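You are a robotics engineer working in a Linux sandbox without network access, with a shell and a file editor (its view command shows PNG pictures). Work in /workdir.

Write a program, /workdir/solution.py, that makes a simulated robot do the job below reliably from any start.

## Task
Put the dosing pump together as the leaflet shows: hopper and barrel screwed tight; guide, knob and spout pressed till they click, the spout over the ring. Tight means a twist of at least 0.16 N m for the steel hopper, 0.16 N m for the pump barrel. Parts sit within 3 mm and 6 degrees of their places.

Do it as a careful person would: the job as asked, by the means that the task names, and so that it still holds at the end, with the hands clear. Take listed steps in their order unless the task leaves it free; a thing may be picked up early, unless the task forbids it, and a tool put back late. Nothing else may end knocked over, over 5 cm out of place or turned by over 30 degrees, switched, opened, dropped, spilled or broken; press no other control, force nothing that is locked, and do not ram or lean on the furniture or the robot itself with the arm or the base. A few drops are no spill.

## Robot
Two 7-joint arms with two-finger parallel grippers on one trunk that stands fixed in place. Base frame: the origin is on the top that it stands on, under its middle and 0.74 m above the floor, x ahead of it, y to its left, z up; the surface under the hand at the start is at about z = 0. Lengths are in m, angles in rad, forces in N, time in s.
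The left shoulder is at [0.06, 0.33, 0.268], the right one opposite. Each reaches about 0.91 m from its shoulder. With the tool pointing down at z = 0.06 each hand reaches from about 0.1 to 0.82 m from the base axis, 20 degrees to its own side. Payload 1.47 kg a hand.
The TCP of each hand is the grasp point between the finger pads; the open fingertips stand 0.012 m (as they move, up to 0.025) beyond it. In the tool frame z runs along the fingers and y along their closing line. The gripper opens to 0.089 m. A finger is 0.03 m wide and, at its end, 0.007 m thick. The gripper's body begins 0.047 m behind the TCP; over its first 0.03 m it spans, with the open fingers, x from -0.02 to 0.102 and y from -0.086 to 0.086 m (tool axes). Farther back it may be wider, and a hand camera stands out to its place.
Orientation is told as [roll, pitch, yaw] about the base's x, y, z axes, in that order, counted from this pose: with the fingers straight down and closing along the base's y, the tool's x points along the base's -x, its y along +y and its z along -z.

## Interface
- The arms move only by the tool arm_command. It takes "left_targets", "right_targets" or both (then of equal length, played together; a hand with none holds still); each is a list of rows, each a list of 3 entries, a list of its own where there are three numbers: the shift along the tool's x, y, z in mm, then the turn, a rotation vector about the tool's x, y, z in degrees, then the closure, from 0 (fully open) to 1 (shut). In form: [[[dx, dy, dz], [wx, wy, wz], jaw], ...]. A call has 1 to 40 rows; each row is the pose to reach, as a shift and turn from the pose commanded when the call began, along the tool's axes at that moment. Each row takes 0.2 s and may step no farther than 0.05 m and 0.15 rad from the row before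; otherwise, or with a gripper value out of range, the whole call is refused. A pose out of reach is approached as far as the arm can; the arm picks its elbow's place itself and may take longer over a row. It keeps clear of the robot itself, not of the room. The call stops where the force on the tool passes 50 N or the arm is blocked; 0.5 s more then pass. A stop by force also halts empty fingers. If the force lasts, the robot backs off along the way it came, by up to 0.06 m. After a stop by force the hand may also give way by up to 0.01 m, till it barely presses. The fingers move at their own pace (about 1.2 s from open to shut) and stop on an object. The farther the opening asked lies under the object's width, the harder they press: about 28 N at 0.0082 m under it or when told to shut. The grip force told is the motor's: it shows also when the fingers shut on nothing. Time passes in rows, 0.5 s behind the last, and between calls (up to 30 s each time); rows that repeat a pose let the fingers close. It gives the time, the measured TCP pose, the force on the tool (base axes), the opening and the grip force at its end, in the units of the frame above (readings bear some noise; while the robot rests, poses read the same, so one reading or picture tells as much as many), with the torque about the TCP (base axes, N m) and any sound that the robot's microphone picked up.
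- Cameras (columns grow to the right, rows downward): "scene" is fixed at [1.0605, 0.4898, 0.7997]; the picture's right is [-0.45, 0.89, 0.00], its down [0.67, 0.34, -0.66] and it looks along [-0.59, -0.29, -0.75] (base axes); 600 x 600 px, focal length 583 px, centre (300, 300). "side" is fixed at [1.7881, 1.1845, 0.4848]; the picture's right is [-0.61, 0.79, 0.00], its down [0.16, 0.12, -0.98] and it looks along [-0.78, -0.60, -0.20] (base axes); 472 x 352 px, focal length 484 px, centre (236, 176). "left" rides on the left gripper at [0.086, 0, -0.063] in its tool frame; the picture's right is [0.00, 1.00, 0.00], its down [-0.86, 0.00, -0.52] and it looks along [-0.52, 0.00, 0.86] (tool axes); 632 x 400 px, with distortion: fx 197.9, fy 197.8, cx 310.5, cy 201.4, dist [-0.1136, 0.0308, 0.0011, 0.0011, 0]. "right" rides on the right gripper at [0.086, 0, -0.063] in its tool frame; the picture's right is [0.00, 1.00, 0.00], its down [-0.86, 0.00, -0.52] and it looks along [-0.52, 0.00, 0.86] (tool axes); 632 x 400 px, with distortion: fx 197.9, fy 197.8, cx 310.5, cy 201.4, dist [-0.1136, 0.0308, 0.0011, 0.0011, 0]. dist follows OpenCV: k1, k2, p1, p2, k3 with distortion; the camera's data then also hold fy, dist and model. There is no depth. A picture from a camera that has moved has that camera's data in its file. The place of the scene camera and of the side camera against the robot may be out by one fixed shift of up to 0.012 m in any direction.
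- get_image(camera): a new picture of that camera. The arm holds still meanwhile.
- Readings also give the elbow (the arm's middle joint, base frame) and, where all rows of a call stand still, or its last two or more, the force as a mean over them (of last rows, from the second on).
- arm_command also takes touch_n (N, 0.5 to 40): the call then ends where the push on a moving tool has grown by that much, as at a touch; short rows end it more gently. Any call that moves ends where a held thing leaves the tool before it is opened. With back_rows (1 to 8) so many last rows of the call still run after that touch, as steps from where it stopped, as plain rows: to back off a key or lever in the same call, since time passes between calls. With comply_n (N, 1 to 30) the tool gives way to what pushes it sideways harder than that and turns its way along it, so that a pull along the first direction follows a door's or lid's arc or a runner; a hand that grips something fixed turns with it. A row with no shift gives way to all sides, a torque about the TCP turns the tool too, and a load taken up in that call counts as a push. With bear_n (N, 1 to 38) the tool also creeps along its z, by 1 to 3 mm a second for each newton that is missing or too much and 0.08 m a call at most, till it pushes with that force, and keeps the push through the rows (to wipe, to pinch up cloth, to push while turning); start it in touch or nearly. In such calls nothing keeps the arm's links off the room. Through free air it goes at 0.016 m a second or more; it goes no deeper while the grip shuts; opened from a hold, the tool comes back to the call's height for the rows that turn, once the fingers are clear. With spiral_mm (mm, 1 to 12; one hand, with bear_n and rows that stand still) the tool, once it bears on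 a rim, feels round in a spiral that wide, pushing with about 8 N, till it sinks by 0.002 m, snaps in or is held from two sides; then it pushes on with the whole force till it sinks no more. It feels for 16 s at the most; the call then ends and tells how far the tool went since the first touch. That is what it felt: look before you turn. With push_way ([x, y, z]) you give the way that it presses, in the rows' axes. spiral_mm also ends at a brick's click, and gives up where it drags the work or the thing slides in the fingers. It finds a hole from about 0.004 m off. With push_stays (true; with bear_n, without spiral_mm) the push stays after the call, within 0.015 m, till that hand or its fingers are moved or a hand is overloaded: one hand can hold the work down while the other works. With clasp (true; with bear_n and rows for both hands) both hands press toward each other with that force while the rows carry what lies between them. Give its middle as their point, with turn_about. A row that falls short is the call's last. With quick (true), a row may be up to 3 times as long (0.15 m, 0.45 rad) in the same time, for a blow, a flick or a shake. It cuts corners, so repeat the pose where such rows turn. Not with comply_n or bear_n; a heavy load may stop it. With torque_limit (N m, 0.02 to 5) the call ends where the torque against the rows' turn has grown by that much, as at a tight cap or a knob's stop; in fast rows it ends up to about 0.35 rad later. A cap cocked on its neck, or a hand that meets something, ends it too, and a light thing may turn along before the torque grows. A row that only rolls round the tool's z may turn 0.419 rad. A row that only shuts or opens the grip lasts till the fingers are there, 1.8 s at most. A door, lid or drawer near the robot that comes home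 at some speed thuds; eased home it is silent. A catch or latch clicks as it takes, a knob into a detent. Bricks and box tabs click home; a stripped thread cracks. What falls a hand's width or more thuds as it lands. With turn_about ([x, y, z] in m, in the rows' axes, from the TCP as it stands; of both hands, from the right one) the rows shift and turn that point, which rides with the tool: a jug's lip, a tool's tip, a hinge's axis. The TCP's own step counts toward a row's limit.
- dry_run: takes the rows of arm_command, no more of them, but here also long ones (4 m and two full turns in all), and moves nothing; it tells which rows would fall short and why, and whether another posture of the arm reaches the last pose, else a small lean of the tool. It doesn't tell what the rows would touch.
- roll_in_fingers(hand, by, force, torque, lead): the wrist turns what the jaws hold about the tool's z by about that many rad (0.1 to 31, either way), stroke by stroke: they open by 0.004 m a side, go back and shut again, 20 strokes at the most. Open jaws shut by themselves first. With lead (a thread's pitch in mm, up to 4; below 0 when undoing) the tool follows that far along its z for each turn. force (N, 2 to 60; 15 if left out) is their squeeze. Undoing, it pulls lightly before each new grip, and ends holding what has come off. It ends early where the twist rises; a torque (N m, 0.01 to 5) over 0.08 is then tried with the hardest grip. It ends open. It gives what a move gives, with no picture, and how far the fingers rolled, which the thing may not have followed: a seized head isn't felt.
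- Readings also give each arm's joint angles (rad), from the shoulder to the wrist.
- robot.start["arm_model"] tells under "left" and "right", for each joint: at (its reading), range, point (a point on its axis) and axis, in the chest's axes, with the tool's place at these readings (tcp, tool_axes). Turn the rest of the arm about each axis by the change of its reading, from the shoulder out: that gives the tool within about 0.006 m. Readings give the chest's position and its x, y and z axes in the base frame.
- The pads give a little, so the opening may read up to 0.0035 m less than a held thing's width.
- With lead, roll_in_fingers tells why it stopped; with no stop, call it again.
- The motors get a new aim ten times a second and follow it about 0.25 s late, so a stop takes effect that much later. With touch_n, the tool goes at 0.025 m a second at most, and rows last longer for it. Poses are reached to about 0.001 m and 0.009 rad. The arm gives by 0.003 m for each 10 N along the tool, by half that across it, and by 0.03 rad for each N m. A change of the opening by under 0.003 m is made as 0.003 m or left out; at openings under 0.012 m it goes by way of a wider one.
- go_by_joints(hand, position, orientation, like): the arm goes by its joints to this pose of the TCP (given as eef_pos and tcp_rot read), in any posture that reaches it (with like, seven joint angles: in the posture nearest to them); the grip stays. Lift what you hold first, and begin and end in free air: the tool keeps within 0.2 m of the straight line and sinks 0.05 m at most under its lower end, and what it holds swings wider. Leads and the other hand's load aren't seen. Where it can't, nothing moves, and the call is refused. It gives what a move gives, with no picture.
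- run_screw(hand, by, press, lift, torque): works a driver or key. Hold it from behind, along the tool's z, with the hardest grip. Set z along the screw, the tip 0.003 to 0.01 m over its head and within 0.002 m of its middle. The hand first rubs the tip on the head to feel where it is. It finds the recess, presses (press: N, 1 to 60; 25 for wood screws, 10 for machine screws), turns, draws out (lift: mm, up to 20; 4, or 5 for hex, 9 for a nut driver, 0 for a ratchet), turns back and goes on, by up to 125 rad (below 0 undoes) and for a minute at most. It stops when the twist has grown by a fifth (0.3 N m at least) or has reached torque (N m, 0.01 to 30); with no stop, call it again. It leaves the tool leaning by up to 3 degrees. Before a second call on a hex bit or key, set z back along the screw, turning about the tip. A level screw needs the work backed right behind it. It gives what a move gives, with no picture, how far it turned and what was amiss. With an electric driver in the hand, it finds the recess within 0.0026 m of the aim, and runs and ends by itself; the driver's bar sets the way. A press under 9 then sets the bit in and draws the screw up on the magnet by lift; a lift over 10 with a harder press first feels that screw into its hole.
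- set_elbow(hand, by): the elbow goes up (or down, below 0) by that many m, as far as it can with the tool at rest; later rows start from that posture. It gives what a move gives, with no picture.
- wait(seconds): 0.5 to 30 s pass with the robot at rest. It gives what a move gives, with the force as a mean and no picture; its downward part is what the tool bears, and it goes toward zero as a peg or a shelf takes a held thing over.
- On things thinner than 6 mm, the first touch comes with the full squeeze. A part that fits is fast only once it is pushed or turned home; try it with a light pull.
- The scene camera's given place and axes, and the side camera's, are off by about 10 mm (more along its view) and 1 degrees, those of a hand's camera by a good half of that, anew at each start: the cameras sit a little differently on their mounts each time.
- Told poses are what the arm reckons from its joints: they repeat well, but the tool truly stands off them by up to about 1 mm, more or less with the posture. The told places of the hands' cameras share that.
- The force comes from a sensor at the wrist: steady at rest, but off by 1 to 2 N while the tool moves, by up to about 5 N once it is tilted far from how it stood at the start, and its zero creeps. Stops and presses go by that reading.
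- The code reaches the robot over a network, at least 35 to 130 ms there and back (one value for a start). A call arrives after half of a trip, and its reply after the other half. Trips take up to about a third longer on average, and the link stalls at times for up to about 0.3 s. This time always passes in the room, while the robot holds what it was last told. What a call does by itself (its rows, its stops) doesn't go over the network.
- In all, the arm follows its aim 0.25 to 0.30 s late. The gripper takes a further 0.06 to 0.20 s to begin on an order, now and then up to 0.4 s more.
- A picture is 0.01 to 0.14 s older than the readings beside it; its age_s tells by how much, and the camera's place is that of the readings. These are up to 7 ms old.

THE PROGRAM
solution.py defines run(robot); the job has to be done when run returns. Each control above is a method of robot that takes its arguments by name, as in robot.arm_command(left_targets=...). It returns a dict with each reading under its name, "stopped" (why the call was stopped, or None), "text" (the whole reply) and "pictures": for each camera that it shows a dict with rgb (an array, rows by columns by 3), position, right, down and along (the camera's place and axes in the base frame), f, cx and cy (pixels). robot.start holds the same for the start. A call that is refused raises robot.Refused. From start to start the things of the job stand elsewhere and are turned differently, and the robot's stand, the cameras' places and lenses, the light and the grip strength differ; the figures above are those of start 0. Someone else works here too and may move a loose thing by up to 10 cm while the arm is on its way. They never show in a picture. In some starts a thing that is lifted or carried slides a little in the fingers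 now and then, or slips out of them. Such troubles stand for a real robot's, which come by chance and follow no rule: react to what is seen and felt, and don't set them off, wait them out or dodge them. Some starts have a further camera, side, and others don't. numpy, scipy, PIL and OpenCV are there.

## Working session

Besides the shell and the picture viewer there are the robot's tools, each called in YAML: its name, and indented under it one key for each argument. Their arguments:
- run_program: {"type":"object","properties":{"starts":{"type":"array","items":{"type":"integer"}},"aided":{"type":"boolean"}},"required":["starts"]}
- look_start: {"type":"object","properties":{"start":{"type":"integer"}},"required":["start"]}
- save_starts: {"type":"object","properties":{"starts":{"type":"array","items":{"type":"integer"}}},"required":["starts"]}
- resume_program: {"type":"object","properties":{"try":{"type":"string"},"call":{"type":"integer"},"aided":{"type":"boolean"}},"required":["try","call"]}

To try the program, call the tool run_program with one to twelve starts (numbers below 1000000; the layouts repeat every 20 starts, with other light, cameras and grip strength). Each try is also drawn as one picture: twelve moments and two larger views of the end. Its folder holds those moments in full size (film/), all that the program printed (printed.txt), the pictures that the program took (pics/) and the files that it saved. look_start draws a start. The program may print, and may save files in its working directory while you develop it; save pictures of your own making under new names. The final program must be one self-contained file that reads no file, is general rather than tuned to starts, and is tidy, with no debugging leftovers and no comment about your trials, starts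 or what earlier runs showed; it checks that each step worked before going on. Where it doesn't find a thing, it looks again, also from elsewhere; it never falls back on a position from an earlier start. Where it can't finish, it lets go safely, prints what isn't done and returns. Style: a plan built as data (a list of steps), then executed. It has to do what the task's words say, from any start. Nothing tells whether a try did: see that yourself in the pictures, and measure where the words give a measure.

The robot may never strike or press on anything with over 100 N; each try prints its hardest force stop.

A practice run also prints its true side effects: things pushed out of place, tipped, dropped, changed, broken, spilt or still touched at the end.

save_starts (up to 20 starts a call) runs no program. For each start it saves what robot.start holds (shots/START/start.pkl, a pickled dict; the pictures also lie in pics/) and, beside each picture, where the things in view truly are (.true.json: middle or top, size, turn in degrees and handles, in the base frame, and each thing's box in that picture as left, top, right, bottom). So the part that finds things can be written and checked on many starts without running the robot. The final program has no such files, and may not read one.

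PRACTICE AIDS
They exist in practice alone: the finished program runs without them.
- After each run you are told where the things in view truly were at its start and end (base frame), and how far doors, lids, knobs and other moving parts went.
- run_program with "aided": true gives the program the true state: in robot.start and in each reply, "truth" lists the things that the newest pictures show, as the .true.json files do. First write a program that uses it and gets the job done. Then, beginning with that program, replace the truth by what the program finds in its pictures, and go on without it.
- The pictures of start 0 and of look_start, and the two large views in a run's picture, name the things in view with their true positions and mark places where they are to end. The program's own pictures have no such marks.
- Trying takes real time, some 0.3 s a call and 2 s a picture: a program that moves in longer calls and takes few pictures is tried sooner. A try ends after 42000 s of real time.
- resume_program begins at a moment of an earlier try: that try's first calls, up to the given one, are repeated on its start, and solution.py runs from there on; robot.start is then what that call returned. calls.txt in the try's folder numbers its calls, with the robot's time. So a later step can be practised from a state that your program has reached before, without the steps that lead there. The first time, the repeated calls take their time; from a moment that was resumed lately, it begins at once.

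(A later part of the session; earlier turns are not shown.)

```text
        true [0.548, 0.312, 0.092] 63.0 2 [0.063, 0.12] base [0.515, 0.254] 64.0
  press 10 t 493.0 p [0.5137, 0.3287, 0.1263] y-3.60 t0.63 F [-2.1, -0.3, 9.7] T [-0.09, 0.04, -0.1] w 0.0065 q [1.3, -0.4, -1.6, 2.7, -0.4, -0.0, -0.4]   ['heard: snap']
        true [0.547, 0.312, 0.091] 63.0 1 [0.063, 0.119] base [0.515, 0.254] 64.0
  let go t 495.1 p [0.5131, 0.3288, 0.1259] y-3.60 t0.63 F [1.8, 0.2, -0.2] T [-0.03, 0.2, -0.08] w 0.018 q [1.3, -0.4, -1.5, 2.7, -0.4, -0.0, -0.4]   
        true [0.547, 0.312, 0.091] 63.0 0 [0.064, 0.118] base [0.515, 0.254] 64.0
  filling spout fitted t 497.8 p [0.4888, 0.3417, 0.1693] y-3.60 t0.62 F [1.9, 0.1, -0.1] T [-0.01, 0.22, -0.07] w 0.0499 q [0.9, -0.6, -1.2, 2.7, -0.5, 0.2, -0.3]   
        true [0.547, 0.312, 0.091] 63.0 0 [0.064, 0.118] base [0.515, 0.254] 64.0

start 12: the program ran to its end; ended at 264 s after 161 calls; force stops 0; side effects: none; picture: runs/016_start12/film.png
truly, at the start (base frame, m): dosing pump base middle [0.492, 0.211, 0.045], turned -53.0 degrees; inlet valve middle [0.724, 0.326, 0.018], turned 180.0 degrees; pump piston middle [0.325, 0.17, 0.056], turned 180.0 degrees; hopper lid middle [0.803, 0.31, 0.018], turned 180.0 degrees; steel hopper middle [0.798, 0.205, 0.053], turned 180.0 degrees; pump barrel middle [0.245, 0.17, 0.042], turned 180.0 degrees; rod guide middle [0.327, 0.235, 0.012], turned 180.0 degrees; piston knob middle [0.327, 0.302, 0.016], turned 180.0 degrees; filling spout middle [0.25, 0.298, 0.052], turned -180.0 degrees; dosing pump leaflet middle [0.591, -0.095, 0.133], turned -169.0 degrees; washed pump tray middle [0.285, 0.23, 0.02], turned 180.0 degrees
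truly, at the end (base frame, m): dosing pump base middle [0.491, 0.211, 0.045], turned -54.0 degrees; inlet valve middle [0.471, 0.272, 0.092], turned 172.0 degrees; pump piston middle [0.325, 0.17, 0.056], turned -180.0 degrees; hopper lid middle [0.47, 0.273, 0.183], turned 178.0 degrees; steel hopper middle [0.471, 0.273, 0.127], turned -169.0 degrees; pump barrel middle [0.512, 0.216, 0.122], turned 170.0 degrees; rod guide middle [0.327, 0.235, 0.012], turned -180.0 degrees; piston knob middle [0.327, 0.302, 0.016], turned -180.0 degrees; filling spout middle [0.25, 0.298, 0.052], turned -180.0 degrees; washed pump tray middle [0.285, 0.23, 0.02], turned -180.0 degrees; washed hopper tray middle [0.768, 0.261, 0.006], turned 180.0 degrees; dosing pump leaflet middle [0.591, -0.095, 0.133], turned -169.0 degrees
p [0.2441, 0.1708, 0.1866] y-3.85 t0.00 F [0.0, 0.5, 0.3] T [-0.09, 0.01, 0.0] w 0.0544 q [0.4, -0.8, 0.3, 2.8, 0.2, 1.2, -0.2]   
  pump barrel near t 227.7 p [0.2437, 0.1716, 0.1265] y-3.85 t0.00 F [-0.1, 0.1, -0.1] T [-0.03, 0.0, -0.01] w 0.0544 q [0.4, -0.7, 0.4, 2.9, 0.3, 0.9, -0.2]   
  pump barrel gripped t 233.3 p [0.2447, 0.1699, 0.0868] y-3.85 t0.00 F [-0.3, 0.7, 0.5] T [-0.03, 0.0, 0.0] w 0.0312 q [0.4, -0.6, 0.4, 3.0, 0.3, 0.7, -0.2]   
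  pump barrel aside t 238.1 p [0.4768, 0.264, 0.2979] y-4.07 t0.00 F [0.0, 0.3, -1.1] T [-0.06, 0.02, 0.01] w 0.0312 q [0.2, -0.2, -0.0, 2.0, -0.0, 1.3, -0.8]   
   hold pump barrel [-0.0003 -0.      0.0828] [-0.     -0.0002  0.0829] 0
  pump barrel over t 239.8 p [0.5136, 0.2161, 0.1854] y-4.07 t0.00 F [-0.1, 0.6, -0.8] T [-0.1, -0.01, 0.0] w 0.0312 q [0.2, 0.0, 0.0, 2.1, 0.0, 1.0, -0.7]   
   err [ 1.2 -0.1  0. ]
   hold pump barrel [-0.0003 -0.      0.0828] [ 0.0001 -0.0001  0.0824] 0
  lowered t 242.2 p [0.5132, 0.2161, 0.1717] y-4.07 t0.00 F [-1.5, 0.7, -1.1] T [-0.1, -0.1, -0.01] w 0.0308 q [0.2, 0.1, 0.0, 2.1, 0.0, 0.9, -0.7] [0.513  0.2161 0.0889] 1 (left hand): the force on the tool changed by as much as was asked; the c 
        true [0.513, 0.216, 0.127] 171.0 1 [0.089, 0.164] base [0.491, 0.211] -54.0
  spiral t 259.8 p [0.5113, 0.217, 0.1666] y-4.10 t0.03 F [7.4, -8.1, 5.2] T [-0.12, -0.02, 0.05] w 0.0308 q [0.2, 0.0, 0.0, 2.2, 0.0, 0.9, -0.7] [0.5123 0.215  0.0838]  ['the left tool went since the first touch: [-0.0005, 0.0007, -0.0003]']
        true [0.512, 0.216, 0.122] 170.0 0 [0.084, 0.159] base [0.491, 0.211] -54.0
  let go t 261.2 p [0.5114, 0.2169, 0.1665] y-4.10 t0.03 F [0.1, 0.5, 0.3] T [-0.09, 0.03, 0.01] w 0.0424 q [0.2, 0.0, 0.0, 2.2, 0.0, 0.9, -0.7]   
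        true [0.512, 0.216, 0.122] 170.0 0 [0.084, 0.159] base [0.491, 0.211] -54.0
TROUBLE the arm stopped short (out of reach)
  trouble t 263.2 p [0.5077, 0.2207, 0.1603] y-3.39 t-0.02 F [0.2, 0.4, 0.1] T [-0.09, 0.03, 0.01] w 0.0424 q [0.2, 0.1, 0.0, 2.2, -0.0, 0.9, 0.0]   
        true [0.512, 0.216, 0.122] 170.0 0 [0.084, 0.159] base [0.491, 0.211] -54.0
  trouble t 264.3 p [0.5078, 0.2208, 0.1604] y-3.39 t-0.02 F [0.1, 0.3, 0.3] T [-0.06, 0.02, 0.01] w 0.0424 q [0.2, 0.1, 0.0, 2.2, -0.0, 0.9, 0.0]   
        true [0.512, 0.216, 0.122] 170.0 0 [0.084, 0.159] base [0.491, 0.211] -54.0
  trouble t 264.3 p [0.5078, 0.2208, 0.1604] y-3.39 t-0.02 F [0.1, 0.3, 0.3] T [-0.06, 0.02, 0.01] w 0.0424 q [0.2, 0.1, 0.0, 2.2, -0.0, 0.9, 0.0]

start 13: the program ran to its end; ended at 502 s after 316 calls; force stops 0; side effects: filler spout is still touched; picture: runs/016_start13/film.png
truly, at the start (base frame, m): dosing pump base middle [0.526, 0.22, 0.045], turned -22.0 degrees; inlet valve middle [0.756, 0.319, 0.018], turned 179.0 degrees; pump piston middle [0.342, 0.169, 0.056], turned -177.0 degrees; hopper lid middle [0.835, 0.302, 0.018], turned 179.0 degrees; steel hopper middle [0.828, 0.197, 0.053], turned 179.0 degrees; pump barrel middle [0.262, 0.165, 0.042], turned -177.0 degrees; rod guide middle [0.34, 0.234, 0.012], turned -177.0 degrees; piston knob middle [0.337, 0.301, 0.016], turned -177.0 degrees; filling spout middle [0.26, 0.293, 0.052], turned -177.0 degrees; dosing pump leaflet middle [0.643, -0.037, 0.133], turned 168.0 degrees; washed pump tray middle [0.299, 0.227, 0.02], turned -177.0 degrees
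truly, at the end (base frame, m): dosing pump base middle [0.526, 0.22, 0.045], turned -22.0 degrees; inlet valve middle [0.476, 0.261, 0.092], turned 171.0 degrees; pump piston middle [0.541, 0.236, 0.13], turned -145.0 degrees; hopper lid middle [0.475, 0.262, 0.183], turned 174.0 degrees; steel hopper middle [0.476, 0.262, 0.127], turned -176.0 degrees; pump barrel middle [0.541, 0.236, 0.116], turned -151.0 degrees; rod guide middle [0.541, 0.236, 0.152], turned -157.0 degrees; piston knob middle [0.541, 0.236, 0.186], turned 144.0 degrees; filling spout middle [0.26, 0.292, 0.082], turned -177.0 degrees; washed pump tray middle [0.299, 0.227, 0.02], turned -177.0 degrees
1, 0.1, 2.0, -0.0, 1.1, -0.2]   
        true [0.541, 0.236, 0.187] 144.0 0 [0.175, 0.199] base [0.526, 0.22] -22.0
  tip t 479.2 p [0.5418, 0.235, 0.2238] y-3.52 t0.00 F [-0.4, 0.3, 1.2] T [-0.03, -0.02, -0.03] w 0.0 q [0.1, 0.1, 0.1, 2.0, -0.0, 1.1, -0.2] [0.5419 0.235  0.1995] 1 (left hand): the force on the tool changed by as much as was asked; the c 
        true [0.541, 0.236, 0.187] 144.0 0 [0.175, 0.199] base [0.526, 0.22] -22.0
  press 10 t 481.0 p [0.5424, 0.2346, 0.2236] y-3.52 t0.01 F [-0.6, 0.4, 9.3] T [0.01, 0.12, -0.03] w 0.0 q [0.1, 0.1, 0.1, 2.0, -0.0, 1.1, -0.2]   
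        true [0.542, 0.236, 0.187] 144.0 0 [0.175, 0.199] base [0.526, 0.22] -22.0
  press 18 t 482.9 p [0.543, 0.2346, 0.2225] y-3.52 t-0.00 F [-2.7, 1.1, 17.6] T [0.08, 0.23, -0.01] w 0.0 q [0.1, 0.1, 0.1, 2.0, -0.0, 1.1, -0.2]   ['heard: snap']
        true [0.542, 0.236, 0.186] 144.0 0 [0.174, 0.198] base [0.526, 0.22] -22.0
  piston knob fitted t 485.9 p [0.543, 0.2346, 0.2628] y-3.52 t-0.01 F [-0.2, 0.1, 0.2] T [0.01, -0.02, -0.02] w 0.072 q [0.1, 0.1, 0.1, 1.9, -0.0, 1.2, -0.2]   
        true [0.541, 0.236, 0.186] 144.0 0 [0.174, 0.198] base [0.526, 0.22] -22.0
== filling spout
  filling spout above t 492.0 p [0.2628, 0.2375, 0.1502] y-1.52 t0.62 F [-0.9, 0.4, 0.2] T [-0.04, -0.13, -0.1] w 0.0304 q [-0.1, -0.6, 0.9, 2.7, 0.0, 1.3, 2.2]   
  filling spout near t 493.2 p [0.2616, 0.2562, 0.1277] y-1.52 t0.62 F [-0.8, 0.4, 0.1] T [-0.04, -0.11, -0.09] w 0.0304 q [-0.2, -0.6, 0.9, 2.8, 0.0, 1.2, 2.2]   
  filling spout gripped t 498.8 p [0.2625, 0.2564, 0.0878] y-1.52 t0.62 F [-0.7, 0.6, 0.3] T [-0.09, -0.13, -0.1] w 0.0063 q [-0.3, -0.5, 1.1, 2.8, -0.0, 1.0, 2.3]   
  dry: left hand would fall short: row 6, 7, 8 (row 6: the arm is stretched; short by 0.025 m and 1.745 rad; another posture of the arm reaches the last pose)
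TROUBLE the hand cannot get at its seat
  trouble t 500.1 p [0.2624, 0.256, 0.1182] y-1.52 t0.62 F [-0.7, 0.7, -0.3] T [-0.08, -0.1, -0.08] w 0.0063 q [-0.2, -0.6, 1.0, 2.8, 0.0, 1.1, 2.2]   
        true [0.26, 0.292, 0.082] -177.0 1 [0.054, 0.11] base [0.526, 0.22] -22.0
  trouble t 501.4 p [0.2624, 0.256, 0.1179] y-1.52 t0.62 F [-0.6, 0.5, -0.5] T [-0.05, -0.09, -0.08] w 0.0063 q [-0.2, -0.6, 1.0, 2.8, 0.0, 1.1, 2.2]   
        true [0.26, 0.292, 0.082] -177.0 1 [0.054, 0.109] base [0.526, 0.22] -22.0
  trouble t 501.4 p [0.2624, 0.256, 0.1179] y-1.52 t0.62 F [-0.6, 0.5, -0.5] T [-0.05, -0.09, -0.08] w 0.0063 q [-0.2, -0.6, 1.0, 2.8, 0.0, 1.1, 2.2]

start 14: the program ran to its end; ended at 244 s after 159 calls; force stops 0; side effects: none; picture: runs/016_start14/film.png
truly, at the start (base frame, m): dosing pump base middle [0.517, 0.195, 0.045], turned -59.0 degrees; inlet valve middle [0.7, 0.322, 0.018], turned -173.0 degrees; pump piston middle [0.329, 0.164, 0.056], turned -175.0 degrees; hopper lid middle [0.781, 0.316, 0.018], turned -173.0 degrees; steel hopper middle [0.789, 0.211, 0.053], turned -173.0 degrees; pump barrel middle [0.25, 0.158, 0.042], turned -175.0 degrees; rod guide middle [0.326, 0.229, 0.012], turned -175.0 degrees; piston knob middle [0.321, 0.296, 0.016], turned -175.0 degrees; filling spout middle [0.244, 0.286, 0.052], turned -175.0 degrees; dosing pump leaflet middle [0.456, -0.073, 0.133], turned -178.0 degrees; washed pump tray middle [0.285, 0.221, 0.02], turned -175.0 degrees
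truly, at the end (base frame, m): dosing pump base middle [0.518, 0.196, 0.045], turned -59.0 degrees; inlet valve middle [0.504, 0.26, 0.092], turned 180.0 degrees; pump piston middle [0.329, 0.164, 0.056], turned -175.0 degrees; hopper lid middle [0.502, 0.259, 0.183], turned -179.0 degrees; steel hopper middle [0.503, 0.26, 0.127], turned -164.0 degrees; pump barrel middle [0.25, 0.158, 0.042], turned -178.0 degrees; rod guide middle [0.326, 0.229, 0.012], turned -175.0 degrees; piston knob middle [0.321, 0.296, 0.016], turned -175.0 degrees; filling spout middle [0.244, 0.286, 0.052], turned -175.0 degrees; washed pump tray middle [0.285, 0.221, 0.02], turned -175.0 degrees; dosing pump leaflet middle [0.456, -0.073, 0.133], turned -178.0 degrees
0.2128] y-3.30 t0.25 F [-0.3, -0.3, -0.8] T [0.06, -0.08, 0.02] w 0.0175 q [0.1, -0.2, 0.1, 2.4, 0.0, 0.7, -0.0] [0.5035 0.2577 0.1728] 1 (left hand): the force on the tool changed by as much as was asked; the c 
        true [0.504, 0.258, 0.187] 179.0 0 [0.173, 0.201] base [0.517, 0.195] -60.0
  spiral t 227.4 p [0.4965, 0.2593, 0.2088] y-3.27 t0.27 F [-0.4, 1.3, 0.1] T [0.07, -0.05, 0.01] w 0.0175 q [0.1, -0.2, 0.1, 2.4, 0.0, 0.7, 0.0] [0.5023 0.2587 0.169 ] 4 (left hand): it sank and bears again, or is held from two sides; the comm ['the left tool went since the first touch: [-0.0023, 0.0009, -0.0001]']
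        true [0.502, 0.259, 0.184] -179.0 0 [0.169, 0.198] base [0.518, 0.196] -59.0
  let go t 228.7 p [0.4975, 0.2585, 0.2088] y-3.27 t0.27 F [-0.2, -0.4, -0.4] T [0.05, -0.07, 0.0] w 0.0289 q [0.1, -0.2, 0.1, 2.4, 0.0, 0.7, 0.0]   
        true [0.502, 0.259, 0.183] -179.0 0 [0.169, 0.197] base [0.518, 0.196] -59.0
  hopper lid fitted t 231.3 p [0.497, 0.2591, 0.249] y-3.27 t0.28 F [-0.3, -0.5, -0.6] T [0.07, -0.1, 0.0] w 0.0636 q [0.1, -0.3, 0.1, 2.4, 0.0, 0.8, 0.0]   
        true [0.502, 0.259, 0.183] -179.0 0 [0.169, 0.197] base [0.518, 0.196] -59.0
== pump barrel
  pump barrel above t 234.6 p [0.2493, 0.158, 0.1873] y-3.88 t0.00 F [0.1, -0.1, 0.1] T [0.01, 0.01, -0.01] w 0.0549 q [0.4, -0.8, 0.3, 2.8, 0.2, 1.1, -0.2]   
  pump barrel near t 236.0 p [0.2491, 0.1581, 0.1275] y-3.88 t0.00 F [0.0, 0.0, -0.1] T [0.0, 0.0, 0.0] w 0.0549 q [0.4, -0.7, 0.3, 2.9, 0.2, 0.9, -0.2]   
  pump barrel gripped t 240.4 p [0.2491, 0.1577, 0.0876] y-3.88 t0.00 F [-0.1, -0.1, 0.2] T [0.03, -0.03, -0.01] w 0.0312 q [0.5, -0.5, 0.3, 3.0, 0.3, 0.7, -0.2]   
TROUBLE the arm stopped short (stopped in row 1 (left hand): the held thing left the tool; the commanded pose is now the measured one)
  trouble t 242.4 p [0.2492, 0.1578, 0.1227] y-3.88 t0.00 F [0.0, 0.0, -0.4] T [-0.01, -0.01, 0.0] w 0.0 q [0.5, -0.7, 0.3, 2.9, 0.3, 0.9, -0.2]  1 (left hand): the held thing left the tool; the commanded pose is now the  
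        true [0.25, 0.158, 0.042] -178.0 0 [0.004, 0.079] base [0.518, 0.196] -59.0
  trouble t 243.5 p [0.2491, 0.1579, 0.1226] y-3.88 t0.00 F [0.0, 0.2, -0.2] T [-0.04, -0.01, -0.01] w 0.0 q [0.5, -0.7, 0.3, 2.9, 0.3, 0.9, -0.2]   
        true [0.25, 0.158, 0.042] -178.0 0 [0.004, 0.079] base [0.518, 0.196] -59.0
  trouble t 243.5 p [0.2491, 0.1579, 0.1226] y-3.88 t0.00 F [0.0, 0.2, -0.2] T [-0.04, -0.01, -0.01] w 0.0 q [0.5, -0.7, 0.3, 2.9, 0.3, 0.9, -0.2]

start 15: the program ran to its end; ended at 512 s after 333 calls; force stops 0; side effects: none; picture: runs/016_start15/film.png
truly, at the start (base frame, m): dosing pump base middle [0.495, 0.245, 0.045], turned 55.0 degrees; inlet valve middle [0.74, 0.298, 0.018], turned -173.0 degrees; pump piston middle [0.325, 0.17, 0.056], turned 180.0 degrees; hopper lid middle [0.821, 0.293, 0.018], turned -173.0 degrees; steel hopper middle [0.829, 0.188, 0.053], turned -173.0 degrees; pump barrel middle [0.245, 0.17, 0.042], turned 180.0 degrees; rod guide middle [0.327, 0.235, 0.012], turned 180.0 degrees; piston knob middle [0.327, 0.302, 0.016], turned 180.0 degrees; filling spout middle [0.25, 0.298, 0.052], turned -180.0 degrees; dosing pump leaflet middle [0.46, -0.045, 0.133], turned -170.0 degrees; washed pump tray middle [0.285, 0.23, 0.02], turned 180.0 degrees
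truly, at the end (base frame, m): dosing pump base middle [0.495, 0.245, 0.045], turned 55.0 degrees; inlet valve middle [0.443, 0.206, 0.092], turned 171.0 degrees; pump piston middle [0.483, 0.264, 0.13], turned -92.0 degrees; hopper lid middle [0.442, 0.207, 0.183], turned 172.0 degrees; steel hopper middle [0.443, 0.206, 0.127], turned -174.0 degrees; pump barrel middle [0.483, 0.263, 0.116], turned -72.0 degrees; rod guide middle [0.483, 0.263, 0.152], turned -71.0 degrees; piston knob middle [0.483, 0.264, 0.186], turned -115.0 degrees; filling spout middle [0.535, 0.298, 0.091], turned 55.0 degrees; washed pump tray middle [0.285, 0.23, 0.02], turned -180.0 degrees; washed hopper tray middle [0.793, 0.239, 0.006], turned -173.0 degrees; dosing pump leaflet middle [0.46, -0.045, 0.133], turned -170.0 degrees
.0 p [0.2492, 0.2419, 0.1502] y-1.57 t0.62 F [1.0, -0.2, 0.0] T [0.01, 0.09, 0.08] w 0.03 q [-0.0, -0.7, 0.9, 2.7, 0.0, 1.3, 2.2]   
  filling spout near t 479.3 p [0.2492, 0.2609, 0.1282] y-1.57 t0.62 F [0.7, -0.1, 0.1] T [0.01, 0.06, 0.07] w 0.03 q [-0.0, -0.7, 0.9, 2.8, 0.0, 1.2, 2.2]   
  filling spout gripped t 485.9 p [0.2497, 0.2602, 0.0881] y-1.57 t0.62 F [0.7, -0.1, 0.2] T [0.02, 0.07, 0.07] w 0.0064 q [-0.1, -0.5, 1.0, 2.9, -0.0, 1.0, 2.3]   
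  filling spout aside t 493.4 p [0.4567, 0.3544, 0.2788] y-3.75 t0.62 F [0.4, 0.1, 0.0] T [0.02, 0.07, -0.04] w 0.0064 q [0.7, -0.9, -0.9, 2.6, -0.4, 0.7, -0.4]   
   hold filling spout [-0.0246  0.      0.061 ] [-0.0245  0.0002  0.0609] 1
  filling spout over t 495.4 p [0.5042, 0.3188, 0.1541] y-3.75 t0.62 F [0.6, 0.2, -0.4] T [-0.03, 0.07, -0.06] w 0.0064 q [1.2, -0.5, -1.3, 2.7, -0.3, 0.2, -0.6]   
   err [0.4 0.5 0. ]
   hold filling spout [-0.0246  0.      0.061 ] [-0.0248  0.0009  0.061 ] 1
  lowered t 501.5 p [0.5051, 0.3203, 0.1284] y-3.75 t0.62 F [1.3, -1.0, 1.1] T [-0.08, 0.0, -0.05] w 0.0064 q [1.3, -0.5, -1.5, 2.7, -0.3, 0.1, -0.6] [0.5178 0.3113 0.0645] 1 (left hand): the force on the tool changed by as much as was asked; the c 
        true [0.536, 0.298, 0.092] 55.0 2 [0.064, 0.12] base [0.495, 0.245] 55.0
  press 10 t 503.3 p [0.5055, 0.3199, 0.1279] y-3.75 t0.63 F [-1.3, -0.1, 9.3] T [-0.13, -0.04, -0.08] w 0.0064 q [1.3, -0.5, -1.5, 2.7, -0.3, 0.1, -0.6]   
        true [0.536, 0.298, 0.092] 55.0 3 [0.063, 0.12] base [0.495, 0.245] 55.0
  press 18 t 505.1 p [0.5064, 0.3201, 0.1271] y-3.75 t0.64 F [-2.2, -0.8, 17.6] T [-0.22, -0.15, -0.08] w 0.0064 q [1.3, -0.5, -1.5, 2.7, -0.3, 0.0, -0.6]   
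        true [0.536, 0.298, 0.091] 55.0 4 [0.061, 0.12] base [0.495, 0.245] 55.0
  press 25 t 507.0 p [0.5038, 0.3199, 0.1234] y-3.75 t0.65 F [-4.4, 0.2, 24.0] T [-0.33, -0.25, -0.12] w 0.0064 q [1.3, -0.5, -1.6, 2.7, -0.3, 0.0, -0.6]   ['heard: snap']
        true [0.535, 0.298, 0.091] 55.0 0 [0.064, 0.119] base [0.495, 0.245] 55.0
  let go t 508.6 p [0.5036, 0.3199, 0.1233] y-3.75 t0.66 F [0.6, 0.4, 0.5] T [-0.03, 0.08, -0.06] w 0.018 q [1.3, -0.5, -1.5, 2.7, -0.3, 0.0, -0.6]   
        true [0.535, 0.298, 0.091] 55.0 0 [0.064, 0.118] base [0.495, 0.245] 55.0
  filling spout fitted t 511.5 p [0.4815, 0.3361, 0.1703] y-3.75 t0.63 F [0.8, 0.4, 0.2] T [-0.03, 0.09, -0.08] w 0.05 q [0.9, -0.6, -1.2, 2.7, -0.4, 0.3, -0.6]   
        true [0.535, 0.298, 0.091] 55.0 0 [0.064, 0.118] base [0.495, 0.245] 55.0

start 16: the program ran to its end; ended at 247 s after 139 calls; force stops 0; side effects: filler lid is still touched; picture: runs/016_start16/film.png
truly, at the start (base frame, m): dosing pump base middle [0.556, 0.172, 0.045], turned 86.0 degrees; inlet valve middle [0.722, 0.334, 0.018], turned -175.0 degrees; pump piston middle [0.325, 0.17, 0.056], turned 180.0 degrees; hopper lid middle [0.803, 0.325, 0.018], turned -175.0 degrees; steel hopper middle [0.806, 0.22, 0.053], turned -175.0 degrees; pump barrel middle [0.245, 0.17, 0.042], turned 180.0 degrees; rod guide middle [0.327, 0.235, 0.012], turned 180.0 degrees; piston knob middle [0.327, 0.302, 0.016], turned 180.0 degrees; filling spout middle [0.25, 0.298, 0.052], turned 180.0 degrees; dosing pump leaflet middle [0.446, -0.068, 0.133], turned -173.0 degrees; washed pump tray middle [0.285, 0.23, 0.02], turned 180.0 degrees
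truly, at the end (base frame, m): dosing pump base middle [0.555, 0.171, 0.045], turned 85.0 degrees; inlet valve middle [0.53, 0.111, 0.092], turned 159.0 degrees; pump piston middle [0.325, 0.17, 0.056], turned 180.0 degrees; hopper lid middle [0.528, 0.112, 0.188], turned 157.0 degrees; steel hopper middle [0.53, 0.111, 0.127], turned 177.0 degrees; pump barrel middle [0.245, 0.17, 0.042], turned 180.0 degrees; rod guide middle [0.327, 0.235, 0.012], turned 180.0 degrees; piston knob middle [0.327, 0.302, 0.016], turned 180.0 degrees; filling spout middle [0.25, 0.298, 0.052], turned 180.0 degrees; dosing pump leaflet middle [0.446, -0.068, 0.133], turned -173.0 degrees; washed pump tray middle [0.285, 0.23, 0.02], turned 180.0 degrees; washed hopper tray middle [0.772, 0.273, 0.006], turned -175.0 degrees
-0.03] w 0.0177 q [0.2, -0.0, 0.2, 2.2, 0.0, 0.7, -0.0] [0.5288 0.1122 0.1734]  ['the left tool went since the first touch: [-0.0004, -0.0004, -0.0009]']
        true [0.527, 0.112, 0.187] 162.0 8 [0.169, 0.206] base [0.555, 0.171] 85.0
  lowered t 225.0 p [0.5255, 0.1141, 0.2134] y-3.61 t0.26 F [0.4, 1.1, 0.5] T [-0.05, 0.05, -0.03] w 0.0177 q [0.2, -0.0, 0.2, 2.2, 0.0, 0.7, -0.0] [0.5302 0.112  0.1733] 1 (left hand): the force on the tool changed by as much as was asked; the c 
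        true [0.528, 0.112, 0.187] 161.0 8 [0.169, 0.206] base [0.556, 0.171] 85.0
  spiral t 231.4 p [0.5227, 0.1154, 0.2149] y-3.61 t0.28 F [1.7, 1.3, 2.1] T [-0.06, -0.05, 0.0] w 0.0177 q [0.2, -0.0, 0.2, 2.2, 0.0, 0.7, -0.1] [0.528  0.1127 0.175 ] 4 (left hand): it sank and bears again, or is held from two sides; the comm ['the left tool went since the first touch: [-0.0033, 0.0012, 0.0017]']
        true [0.526, 0.113, 0.189] 161.0 6 [0.171, 0.206] base [0.555, 0.171] 85.0
  lowered t 232.3 p [0.5226, 0.1155, 0.2149] y-3.61 t0.28 F [1.8, 2.0, 0.9] T [-0.03, -0.05, 0.0] w 0.0177 q [0.2, -0.0, 0.2, 2.2, 0.0, 0.7, -0.1] [0.5279 0.1129 0.175 ] 1 (left hand): the force on the tool changed by as much as was asked; the c 
        true [0.526, 0.113, 0.189] 161.0 7 [0.171, 0.207] base [0.555, 0.171] 85.0
  spiral t 246.2 p [0.5247, 0.1147, 0.2139] y-3.68 t0.29 F [2.3, 1.1, 1.4] T [-0.04, 0.02, -0.02] w 0.0177 q [0.2, -0.0, 0.2, 2.2, 0.0, 0.7, -0.1] [0.5305 0.112  0.174 ] 4 (left hand): it sank and bears again, or is held from two sides; the comm ['the left tool went since the first touch: [0.002, -0.0008, -0.0009]']
        true [0.528, 0.112, 0.188] 157.0 6 [0.17, 0.206] base [0.555, 0.171] 85.0
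TROUBLE it does not go into its seat
  trouble t 246.2 p [0.5247, 0.1147, 0.2139] y-3.68 t0.29 F [2.3, 1.1, 1.4] T [-0.04, 0.02, -0.02] w 0.0177 q [0.2, -0.0, 0.2, 2.2, 0.0, 0.7, -0.1]  4 (left hand): it sank and bears again, or is held from two sides; the comm ['the left tool went since the first touch: [0.002, -0.0008, -0.0009]']
        true [0.528, 0.112, 0.188] 157.0 6 [0.17, 0.206] base [0.555, 0.171] 85.0
  trouble t 247.2 p [0.5245, 0.1146, 0.2141] y-3.68 t0.29 F [2.1, 1.5, 2.8] T [-0.06, -0.01, -0.02] w 0.0177 q [0.2, -0.0, 0.2, 2.2, 0.0, 0.7, -0.1]   
        true [0.528, 0.112, 0.188] 157.0 6 [0.17, 0.206] base [0.555, 0.171] 85.0
  trouble t 247.2 p [0.5245, 0.1146, 0.2141] y-3.68 t0.29 F [2.1, 1.5, 2.8] T [-0.06, -0.01, -0.02] w 0.0177 q [0.2, -0.0, 0.2, 2.2, 0.0, 0.7, -0.1]

start 17: the program ran to its end; ended at 537 s after 343 calls; force stops 0; side effects: none; picture: runs/016_start17/film.png
truly, at the start (base frame, m): dosing pump base middle [0.528, 0.245, 0.045], turned 87.0 degrees; inlet valve middle [0.695, 0.304, 0.018], turned -155.0 degrees; pump piston middle [0.325, 0.17, 0.056], turned 180.0 degrees; hopper lid middle [0.774, 0.324, 0.018], turned -155.0 degrees; steel hopper middle [0.814, 0.227, 0.053], turned -155.0 degrees; pump barrel middle [0.245, 0.17, 0.042], turned 180.0 degrees; rod guide middle [0.327, 0.235, 0.012], turned 180.0 degrees; piston knob middle [0.327, 0.302, 0.016], turned 180.0 degrees; filling spout middle [0.25, 0.298, 0.052], turned -180.0 degrees; dosing pump leaflet middle [0.526, -0.082, 0.133], turned 177.0 degrees; washed pump tray middle [0.285, 0.23, 0.02], turned 180.0 degrees
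truly, at the end (base frame, m): dosing pump base middle [0.528, 0.245, 0.045], turned 87.0 degrees; inlet valve middle [0.505, 0.184, 0.092], turned -170.0 degrees; pump piston middle [0.509, 0.254, 0.13], turned -35.0 degrees; hopper lid middle [0.506, 0.184, 0.183], turned -167.0 degrees; steel hopper middle [0.505, 0.184, 0.127], turned -159.0 degrees; pump barrel middle [0.509, 0.254, 0.116], turned -42.0 degrees; rod guide middle [0.509, 0.254, 0.152], turned -40.0 degrees; piston knob middle [0.509, 0.254, 0.186], turned -85.0 degrees; filling spout middle [0.535, 0.311, 0.091], turned 87.0 degrees; washed pump tray middle [0.285, 0.23, 0.02], turned -180.0 degrees; washed hopper tray middle [0.763, 0.264, 0.006], turned -155.0 degrees; dosing pump leaflet middle [0.526, -0.082, 0.133], turned 177.0 degrees
495, 0.2427, 0.1501] y-1.57 t0.62 F [-0.5, -0.2, 0.3] T [-0.01, -0.07, -0.02] w 0.0299 q [0.2, -0.6, 0.7, 2.7, -0.1, 1.3, 2.3]   
  filling spout near t 510.8 p [0.2498, 0.2609, 0.1276] y-1.57 t0.62 F [-0.5, -0.5, 0.1] T [0.04, -0.08, -0.03] w 0.0299 q [0.2, -0.6, 0.7, 2.8, -0.1, 1.2, 2.3]   
  filling spout gripped t 515.3 p [0.2502, 0.2605, 0.0876] y-1.57 t0.62 F [-0.3, -0.3, 0.0] T [0.02, -0.07, -0.02] w 0.0065 q [0.1, -0.4, 0.7, 2.9, -0.2, 1.0, 2.4]   
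  filling spout aside t 521.2 p [0.4358, 0.3164, 0.2781] y-3.19 t0.62 F [-0.5, -0.3, -0.2] T [0.02, -0.05, 0.04] w 0.0065 q [0.5, -0.9, -0.4, 2.8, -0.6, 0.6, 0.4]   
   hold filling spout [-0.025  -0.      0.0602] [-0.0249  0.0002  0.0597] 1
  filling spout over t 523.4 p [0.4956, 0.3121, 0.1531] y-3.19 t0.62 F [-0.5, -0.3, -0.4] T [0.03, -0.06, 0.04] w 0.0065 q [0.3, -0.2, -0.4, 2.8, -0.8, -0.1, 0.6]   
   err [-1.  -0.7  0. ]
   hold filling spout [-0.025  -0.      0.0602] [-0.025  -0.0001  0.0597] 1
  lowered t 526.7 p [0.4961, 0.3124, 0.1278] y-3.19 t0.62 F [0.2, -0.3, 0.4] T [0.03, -0.08, 0.05] w 0.0065 q [-0.3, -0.1, 0.2, 2.8, -0.5, -0.2, 0.4] [0.5109 0.3115 0.0643] 1 (left hand): the force on the tool changed by as much as was asked; the c 
        true [0.534, 0.311, 0.093] 87.0 1 [0.065, 0.12] base [0.528, 0.245] 87.0
  press 10 t 528.5 p [0.4978, 0.3123, 0.1272] y-3.19 t0.64 F [-0.1, 0.3, 8.7] T [0.03, -0.24, 0.05] w 0.0065 q [-0.3, -0.1, 0.3, 2.8, -0.4, -0.2, 0.3]   
        true [0.535, 0.31, 0.091] 87.0 2 [0.063, 0.12] base [0.528, 0.245] 87.0
  press 18 t 530.4 p [0.4989, 0.3123, 0.1266] y-3.19 t0.65 F [-2.2, -0.2, 17.4] T [0.0, -0.37, 0.05] w 0.0065 q [-0.4, -0.1, 0.3, 2.8, -0.3, -0.3, 0.3]   
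        true [0.536, 0.311, 0.091] 87.0 4 [0.061, 0.12] base [0.528, 0.245] 87.0
  press 25 t 532.1 p [0.4971, 0.3126, 0.1236] y-3.19 t0.66 F [-5.5, 0.0, 24.4] T [0.03, -0.49, 0.05] w 0.0065 q [-0.4, -0.1, 0.4, 2.8, -0.3, -0.3, 0.2]   ['heard: snap']
        true [0.535, 0.311, 0.091] 87.0 1 [0.063, 0.119] base [0.528, 0.245] 87.0
  let go t 534.2 p [0.4963, 0.3129, 0.1237] y-3.19 t0.66 F [-0.5, -0.2, 0.2] T [0.02, -0.06, 0.04] w 0.018 q [-0.4, -0.1, 0.4, 2.8, -0.3, -0.3, 0.2]   
        true [0.535, 0.311, 0.091] 87.0 0 [0.064, 0.118] base [0.528, 0.245] 87.0
  filling spout fitted t 537.0 p [0.468, 0.3141, 0.1675] y-3.19 t0.62 F [-0.4, -0.1, 0.0] T [0.0, -0.07, 0.02] w 0.05 q [0.2, -0.4, -0.4, 2.9, -0.7, 0.0, 0.5]   
        true [0.535, 0.311, 0.091] 87.0 0 [0.064, 0.118] base [0.528, 0.245] 87.0

start 18: the program ran to its end; ended at 563 s after 366 calls; force stops 0; side effects: none; picture: runs/016_start18/film.png
truly, at the start (base frame, m): dosing pump base middle [0.48, 0.183, 0.045], turned 91.0 degrees; inlet valve middle [0.674, 0.301, 0.018], turned -172.0 degrees; pump piston middle [0.325, 0.17, 0.056], turned 180.0 degrees; hopper lid middle [0.755, 0.297, 0.018], turned -172.0 degrees; steel hopper middle [0.764, 0.192, 0.053], turned -172.0 degrees; pump barrel middle [0.245, 0.17, 0.042], turned 180.0 degrees; rod guide middle [0.327, 0.235, 0.012], turned 180.0 degrees; piston knob middle [0.327, 0.302, 0.016], turned 180.0 degrees; filling spout middle [0.25, 0.298, 0.052], turned 180.0 degrees; dosing pump leaflet middle [0.461, -0.098, 0.133], turned 166.0 degrees; washed pump tray middle [0.285, 0.23, 0.02], turned 180.0 degrees
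truly, at the end (base frame, m): dosing pump base middle [0.48, 0.183, 0.045], turned 91.0 degrees; inlet valve middle [0.461, 0.12, 0.092], turned 162.0 degrees; pump piston middle [0.46, 0.19, 0.13], turned -33.0 degrees; hopper lid middle [0.462, 0.121, 0.183], turned 163.0 degrees; steel hopper middle [0.461, 0.121, 0.127], turned 178.0 degrees; pump barrel middle [0.46, 0.191, 0.116], turned -47.0 degrees; rod guide middle [0.46, 0.191, 0.152], turned -36.0 degrees; piston knob middle [0.46, 0.19, 0.186], turned -97.0 degrees; filling spout middle [0.482, 0.249, 0.091], turned 91.0 degrees; washed pump tray middle [0.285, 0.23, 0.02], turned -180.0 degrees; dosing pump leaflet middle [0.461, -0.098, 0.133], turned 166.0 degrees; washed hopper tray middle [0.727, 0.243, 0.006], turned -172.0 degrees
t 535.3 p [0.2504, 0.2422, 0.1502] y-1.57 t0.62 F [2.0, 1.5, -0.1] T [-0.17, 0.24, 0.18] w 0.0296 q [0.2, -0.5, 0.6, 2.7, -0.2, 1.3, 2.4]   
  filling spout near t 536.5 p [0.2504, 0.2606, 0.1284] y-1.57 t0.62 F [1.7, 1.3, -0.2] T [-0.15, 0.19, 0.15] w 0.0296 q [0.2, -0.5, 0.6, 2.8, -0.2, 1.2, 2.4]   
  filling spout gripped t 541.8 p [0.2498, 0.2611, 0.0884] y-1.57 t0.62 F [1.6, 1.6, 0.1] T [-0.19, 0.22, 0.16] w 0.0064 q [0.1, -0.4, 0.7, 2.9, -0.2, 1.1, 2.5]   
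  filling spout aside t 547.8 p [0.3837, 0.2475, 0.2796] y-3.12 t0.62 F [0.5, 1.8, 1.2] T [-0.23, 0.2, -0.15] w 0.0064 q [0.6, -1.0, -0.2, 2.8, -0.6, 0.8, 0.7]   
   hold filling spout [-0.0261  0.      0.0605] [-0.0276 -0.0001  0.061 ] 3
  filling spout over t 549.7 p [0.446, 0.2476, 0.1548] y-3.12 t0.62 F [0.7, 1.9, 0.6] T [-0.24, 0.18, -0.17] w 0.0064 q [0.2, -0.4, -0.1, 2.8, -1.1, 0.1, 1.2]   
   err [ 1.  -0.2  0. ]
   hold filling spout [-0.0261  0.      0.0605] [-0.031   0.0001  0.0624] 6
SLID
  lowered t 552.6 p [0.4487, 0.2484, 0.1313] y-3.12 t0.62 F [0.2, 1.8, 1.2] T [-0.23, 0.21, -0.15] w 0.0064 q [-0.0, -0.2, 0.1, 2.8, -1.5, 0.0, 1.6] [0.4597 0.2486 0.0625] 1 (left hand): the force on the tool changed by as much as was asked; the c 
        true [0.483, 0.249, 0.093] 91.0 5 [0.063, 0.123] base [0.48, 0.183] 91.0
  press 10 t 554.4 p [0.4476, 0.2484, 0.1289] y-3.12 t0.63 F [-2.8, 2.6, 7.7] T [-0.21, 0.16, -0.16] w 0.0064 q [-0.0, -0.2, 0.1, 2.7, -1.6, 0.0, 1.7]   
        true [0.483, 0.249, 0.091] 91.0 4 [0.062, 0.12] base [0.48, 0.183] 91.0
  press 18 t 556.3 p [0.4474, 0.2486, 0.1282] y-3.12 t0.64 F [-1.7, 2.0, 17.8] T [-0.25, -0.09, -0.17] w 0.0064 q [-0.0, -0.2, 0.1, 2.7, -1.8, 0.0, 1.8]   
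        true [0.483, 0.249, 0.091] 91.0 4 [0.061, 0.12] base [0.48, 0.183] 91.0
  press 25 t 558.1 p [0.4453, 0.2485, 0.1249] y-3.12 t0.65 F [-3.1, 3.4, 21.9] T [-0.26, -0.14, -0.15] w 0.0064 q [-0.0, -0.2, 0.1, 2.7, -1.9, 0.0, 1.9]   ['heard: snap']
        true [0.482, 0.249, 0.091] 91.0 0 [0.064, 0.118] base [0.48, 0.183] 91.0
  let go t 559.8 p [0.4453, 0.2485, 0.1248] y-3.12 t0.65 F [0.5, 2.1, 1.5] T [-0.27, 0.19, -0.19] w 0.018 q [-0.0, -0.2, 0.1, 2.7, -1.9, 0.0, 1.9]   
        true [0.482, 0.249, 0.091] 91.0 0 [0.064, 0.118] base [0.48, 0.183] 91.0
  filling spout fitted t 562.6 p [0.4167, 0.2476, 0.1699] y-3.13 t0.62 F [0.4, 1.9, 1.4] T [-0.24, 0.16, -0.17] w 0.05 q [0.3, -0.6, -0.1, 2.9, -0.9, 0.2, 1.0]   
        true [0.482, 0.249, 0.091] 91.0 0 [0.064, 0.118] base [0.48, 0.183] 91.0

start 19: the program ran to its end; ended at 496 s after 332 calls; force stops 0; side effects: none; picture: runs/016_start19/film.png
truly, at the start (base frame, m): dosing pump base middle [0.537, 0.191, 0.045], turned 67.0 degrees; inlet valve middle [0.697, 0.301, 0.018], turned -168.0 degrees; pump piston middle [0.325, 0.17, 0.056], turned 180.0 degrees; hopper lid middle [0.779, 0.302, 0.018], turned -168.0 degrees; steel hopper middle [0.795, 0.198, 0.053], turned -168.0 degrees; pump barrel middle [0.245, 0.17, 0.042], turned 180.0 degrees; rod guide middle [0.327, 0.235, 0.012], turned 180.0 degrees; piston knob middle [0.327, 0.302, 0.016], turned 180.0 degrees; filling spout middle [0.25, 0.298, 0.052], turned 180.0 degrees; dosing pump leaflet middle [0.541, -0.104, 0.133], turned 163.0 degrees; washed pump tray middle [0.285, 0.23, 0.02], turned 180.0 degrees
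truly, at the end (base frame, m): dosing pump base middle [0.537, 0.191, 0.045], turned 67.0 degrees; inlet valve middle [0.495, 0.141, 0.092], turned 171.0 degrees; pump piston middle [0.522, 0.206, 0.13], turned -82.0 degrees; hopper lid middle [0.494, 0.141, 0.183], turned 171.0 degrees; steel hopper middle [0.495, 0.142, 0.127], turned -173.0 degrees; pump barrel middle [0.522, 0.206, 0.116], turned -62.0 degrees; rod guide middle [0.522, 0.206, 0.152], turned -60.0 degrees; piston knob middle [0.522, 0.206, 0.186], turned -106.0 degrees; filling spout middle [0.566, 0.251, 0.091], turned 67.0 degrees; washed pump tray middle [0.285, 0.23, 0.02], turned -180.0 degrees; washed hopper tray middle [0.755, 0.246, 0.006], turned -168.0 degrees; dosing pump leaflet middle [0.541, -0.104, 0.133], turned 163.0 degrees
496, 0.2416, 0.1497] y-1.57 t0.62 F [-0.8, 0.4, 0.0] T [-0.04, -0.07, -0.06] w 0.03 q [0.2, -0.6, 0.7, 2.7, -0.1, 1.3, 2.3]   
  filling spout near t 462.6 p [0.2494, 0.26, 0.128] y-1.57 t0.62 F [-0.6, 0.1, -0.3] T [0.0, -0.06, -0.06] w 0.03 q [0.2, -0.6, 0.7, 2.8, -0.1, 1.2, 2.3]   
  filling spout gripped t 471.1 p [0.2495, 0.2607, 0.0873] y-1.57 t0.62 F [-0.5, -0.1, -0.6] T [0.06, -0.02, -0.02] w 0.0063 q [0.1, -0.4, 0.7, 2.9, -0.2, 1.0, 2.4]   
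  filling spout aside t 478.2 p [0.4752, 0.2881, 0.2775] y-3.54 t0.62 F [0.2, -0.1, -0.7] T [0.01, 0.03, 0.02] w 0.0063 q [0.7, -0.7, -0.7, 2.7, -0.5, 0.5, -0.0]   
   hold filling spout [-0.0252  0.      0.0598] [-0.0255  0.0008  0.0598] 1
  filling spout over t 480.1 p [0.5308, 0.2643, 0.1527] y-3.54 t0.62 F [-0.2, -0.1, -0.5] T [0.0, 0.01, 0.02] w 0.0063 q [1.3, -0.2, -1.3, 2.7, -0.2, -0.0, -0.2]   
   err [-0.5  0.7  0. ]
   hold filling spout [-0.0252  0.      0.0598] [-0.0256 -0.0004  0.06  ] 1
  lowered t 485.9 p [0.531, 0.265, 0.1276] y-3.54 t0.62 F [1.5, 0.0, -0.1] T [-0.03, -0.07, 0.01] w 0.0063 q [1.7, -0.2, -1.6, 2.7, -0.1, -0.1, -0.3] [0.5443 0.2597 0.0643] 1 (left hand): the force on the tool changed by as much as was asked; the c 
        true [0.566, 0.251, 0.092] 67.0 1 [0.065, 0.12] base [0.537, 0.191] 67.0
  press 10 t 487.8 p [0.5331, 0.2646, 0.1269] y-3.54 t0.63 F [0.0, -0.2, 9.3] T [-0.06, -0.17, 0.01] w 0.0063 q [1.7, -0.2, -1.7, 2.7, -0.1, -0.1, -0.3]   
        true [0.567, 0.25, 0.091] 67.0 3 [0.062, 0.12] base [0.537, 0.191] 67.0
  press 18 t 489.5 p [0.533, 0.2646, 0.1258] y-3.54 t0.64 F [-0.1, -0.3, 17.1] T [-0.13, -0.23, -0.01] w 0.0063 q [1.7, -0.2, -1.7, 2.7, -0.1, -0.2, -0.3]   
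        true [0.567, 0.25, 0.091] 67.0 3 [0.062, 0.12] base [0.537, 0.191] 67.0
  press 25 t 491.3 p [0.531, 0.2649, 0.1239] y-3.55 t0.66 F [-2.8, 0.8, 25.5] T [-0.18, -0.32, 0.0] w 0.0063 q [1.8, -0.2, -1.7, 2.7, -0.1, -0.2, -0.3]   ['heard: snap']
        true [0.566, 0.251, 0.091] 67.0 0 [0.064, 0.118] base [0.537, 0.191] 67.0
  let go t 493.0 p [0.5309, 0.2649, 0.1239] y-3.55 t0.65 F [0.3, 0.1, 0.0] T [-0.01, 0.05, -0.01] w 0.0182 q [1.8, -0.2, -1.7, 2.7, -0.1, -0.2, -0.3]   
        true [0.566, 0.251, 0.091] 67.0 0 [0.064, 0.118] base [0.537, 0.191] 67.0
  filling spout fitted t 495.9 p [0.5032, 0.2764, 0.1716] y-3.54 t0.63 F [-0.1, 0.2, -0.2] T [-0.03, -0.01, 0.0] w 0.0502 q [0.9, -0.4, -0.9, 2.7, -0.3, 0.0, -0.2]   
        true [0.566, 0.251, 0.091] 67.0 0 [0.064, 0.118] base [0.537, 0.191] 67.0

start 1: the program ran to its end; ended at 533 s after 319 calls; force stops 0; side effects: filler spout is still touched; picture: runs/016_start1/film.png
truly, at the start (base frame, m): dosing pump base middle [0.491, 0.206, 0.045], turned -104.0 degrees; inlet valve middle [0.713, 0.304, 0.018], turned 170.0 degrees; pump piston middle [0.325, 0.17, 0.056], turned 180.0 degrees; hopper lid middle [0.789, 0.276, 0.018], turned 170.0 degrees; steel hopper middle [0.766, 0.173, 0.053], turned 170.0 degrees; pump barrel middle [0.245, 0.17, 0.042], turned 180.0 degrees; rod guide middle [0.327, 0.235, 0.012], turned 180.0 degrees; piston knob middle [0.327, 0.302, 0.016], turned 180.0 degrees; filling spout middle [0.25, 0.298, 0.052], turned 180.0 degrees; dosing pump leaflet middle [0.525, -0.097, 0.133], turned 171.0 degrees; washed pump tray middle [0.285, 0.23, 0.02], turned 180.0 degrees
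truly, at the end (base frame, m): dosing pump base middle [0.488, 0.208, 0.045], turned -105.0 degrees; inlet valve middle [0.523, 0.262, 0.092], turned 43.0 degrees; pump piston middle [0.505, 0.195, 0.13], turned 111.0 degrees; hopper lid middle [0.524, 0.262, 0.183], turned 165.0 degrees; steel hopper middle [0.523, 0.262, 0.127], turned -178.0 degrees; pump barrel middle [0.505, 0.195, 0.116], turned 125.0 degrees; rod guide middle [0.505, 0.195, 0.152], turned 129.0 degrees; piston knob middle [0.505, 0.195, 0.186], turned 81.0 degrees; filling spout middle [0.25, 0.298, 0.082], turned 179.0 degrees; washed pump tray middle [0.285, 0.23, 0.02], turned 180.0 degrees; spa pack middle [0.305, 0.105, -0.187], turned 180.0 degrees; night cream pot middle [0.505, 0.16, -0.189], turned 180.0 degrees; dosing pump leaflet middle [0.525, -0.097, 0.133], turned 171.0 degrees
 -1.5]   
        true [0.505, 0.195, 0.187] 81.0 0 [0.175, 0.199] base [0.488, 0.208] -105.0
  tip t 504.6 p [0.5055, 0.1954, 0.224] y-4.99 t0.00 F [-0.4, 0.0, 0.8] T [-0.03, -0.09, 0.0] w 0.0 q [0.3, -0.0, -0.0, 2.1, 0.0, 1.1, -1.6] [0.5054 0.1954 0.1997] 1 (left hand): the force on the tool changed by as much as was asked; the c 
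        true [0.505, 0.195, 0.187] 81.0 0 [0.175, 0.2] base [0.488, 0.208] -105.0
  press 10 t 506.5 p [0.5066, 0.195, 0.2235] y-4.99 t0.00 F [-1.2, 0.5, 9.3] T [-0.01, -0.04, -0.01] w 0.0 q [0.3, -0.0, -0.0, 2.1, 0.0, 1.1, -1.6]   
        true [0.506, 0.194, 0.187] 81.0 0 [0.175, 0.199] base [0.488, 0.208] -105.0
  press 18 t 508.4 p [0.5062, 0.195, 0.2224] y-4.99 t0.00 F [-2.2, 1.0, 16.5] T [0.05, 0.01, 0.0] w 0.0 q [0.3, -0.0, 0.0, 2.1, 0.0, 1.1, -1.6]   ['heard: snap']
        true [0.506, 0.194, 0.186] 81.0 0 [0.174, 0.198] base [0.488, 0.208] -105.0
  piston knob fitted t 511.6 p [0.5064, 0.1948, 0.2631] y-4.99 t0.00 F [-0.6, 0.2, -0.5] T [-0.03, -0.09, -0.01] w 0.0721 q [0.3, -0.0, 0.0, 2.0, 0.0, 1.2, -1.6]   
        true [0.505, 0.195, 0.186] 81.0 0 [0.174, 0.198] base [0.488, 0.208] -105.0
== filling spout
  filling spout above t 519.9 p [0.2503, 0.2424, 0.1506] y-1.57 t0.62 F [-0.5, 0.3, -0.3] T [-0.01, -0.06, -0.05] w 0.0296 q [-0.3, -1.0, 1.2, 2.7, 0.3, 1.3, 1.9]   
  filling spout near t 521.1 p [0.2504, 0.2609, 0.1282] y-1.57 t0.62 F [-0.6, 0.6, -0.5] T [-0.03, -0.06, -0.05] w 0.0296 q [-0.3, -1.0, 1.2, 2.8, 0.4, 1.3, 1.8]   
  filling spout gripped t 530.2 p [0.2489, 0.2606, 0.0883] y-1.57 t0.62 F [-0.8, 0.6, -0.4] T [0.01, -0.05, -0.05] w 0.0065 q [-0.4, -0.9, 1.3, 2.8, 0.4, 1.1, 1.9]   
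  dry: left hand would fall short: row 6, 7 (row 6: the arm would meet the robot's body; short by 0.002 m and 0.244 rad; another posture of the arm reaches the last pose)
TROUBLE the hand cannot get at its seat
  trouble t 531.6 p [0.2495, 0.2604, 0.1182] y-1.57 t0.62 F [-0.7, 0.1, -1.1] T [0.03, -0.08, -0.07] w 0.0065 q [-0.3, -1.0, 1.2, 2.8, 0.4, 1.2, 1.9]   
        true [0.25, 0.298, 0.082] 179.0 2 [0.054, 0.11] base [0.488, 0.208] -105.0
  trouble t 532.8 p [0.2491, 0.2609, 0.1182] y-1.57 t0.62 F [-0.5, 0.4, -1.0] T [-0.02, -0.05, -0.04] w 0.0065 q [-0.3, -1.0, 1.2, 2.8, 0.4, 1.2, 1.9]   
        true [0.25, 0.298, 0.082] 179.0 2 [0.054, 0.11] base [0.488, 0.208] -105.0
  trouble t 532.8 p [0.2491, 0.2609, 0.1182] y-1.57 t0.62 F [-0.5, 0.4, -1.0] T [-0.02, -0.05, -0.04] w 0.0065 q [-0.3, -1.0, 1.2, 2.8, 0.4, 1.2, 1.9]
```

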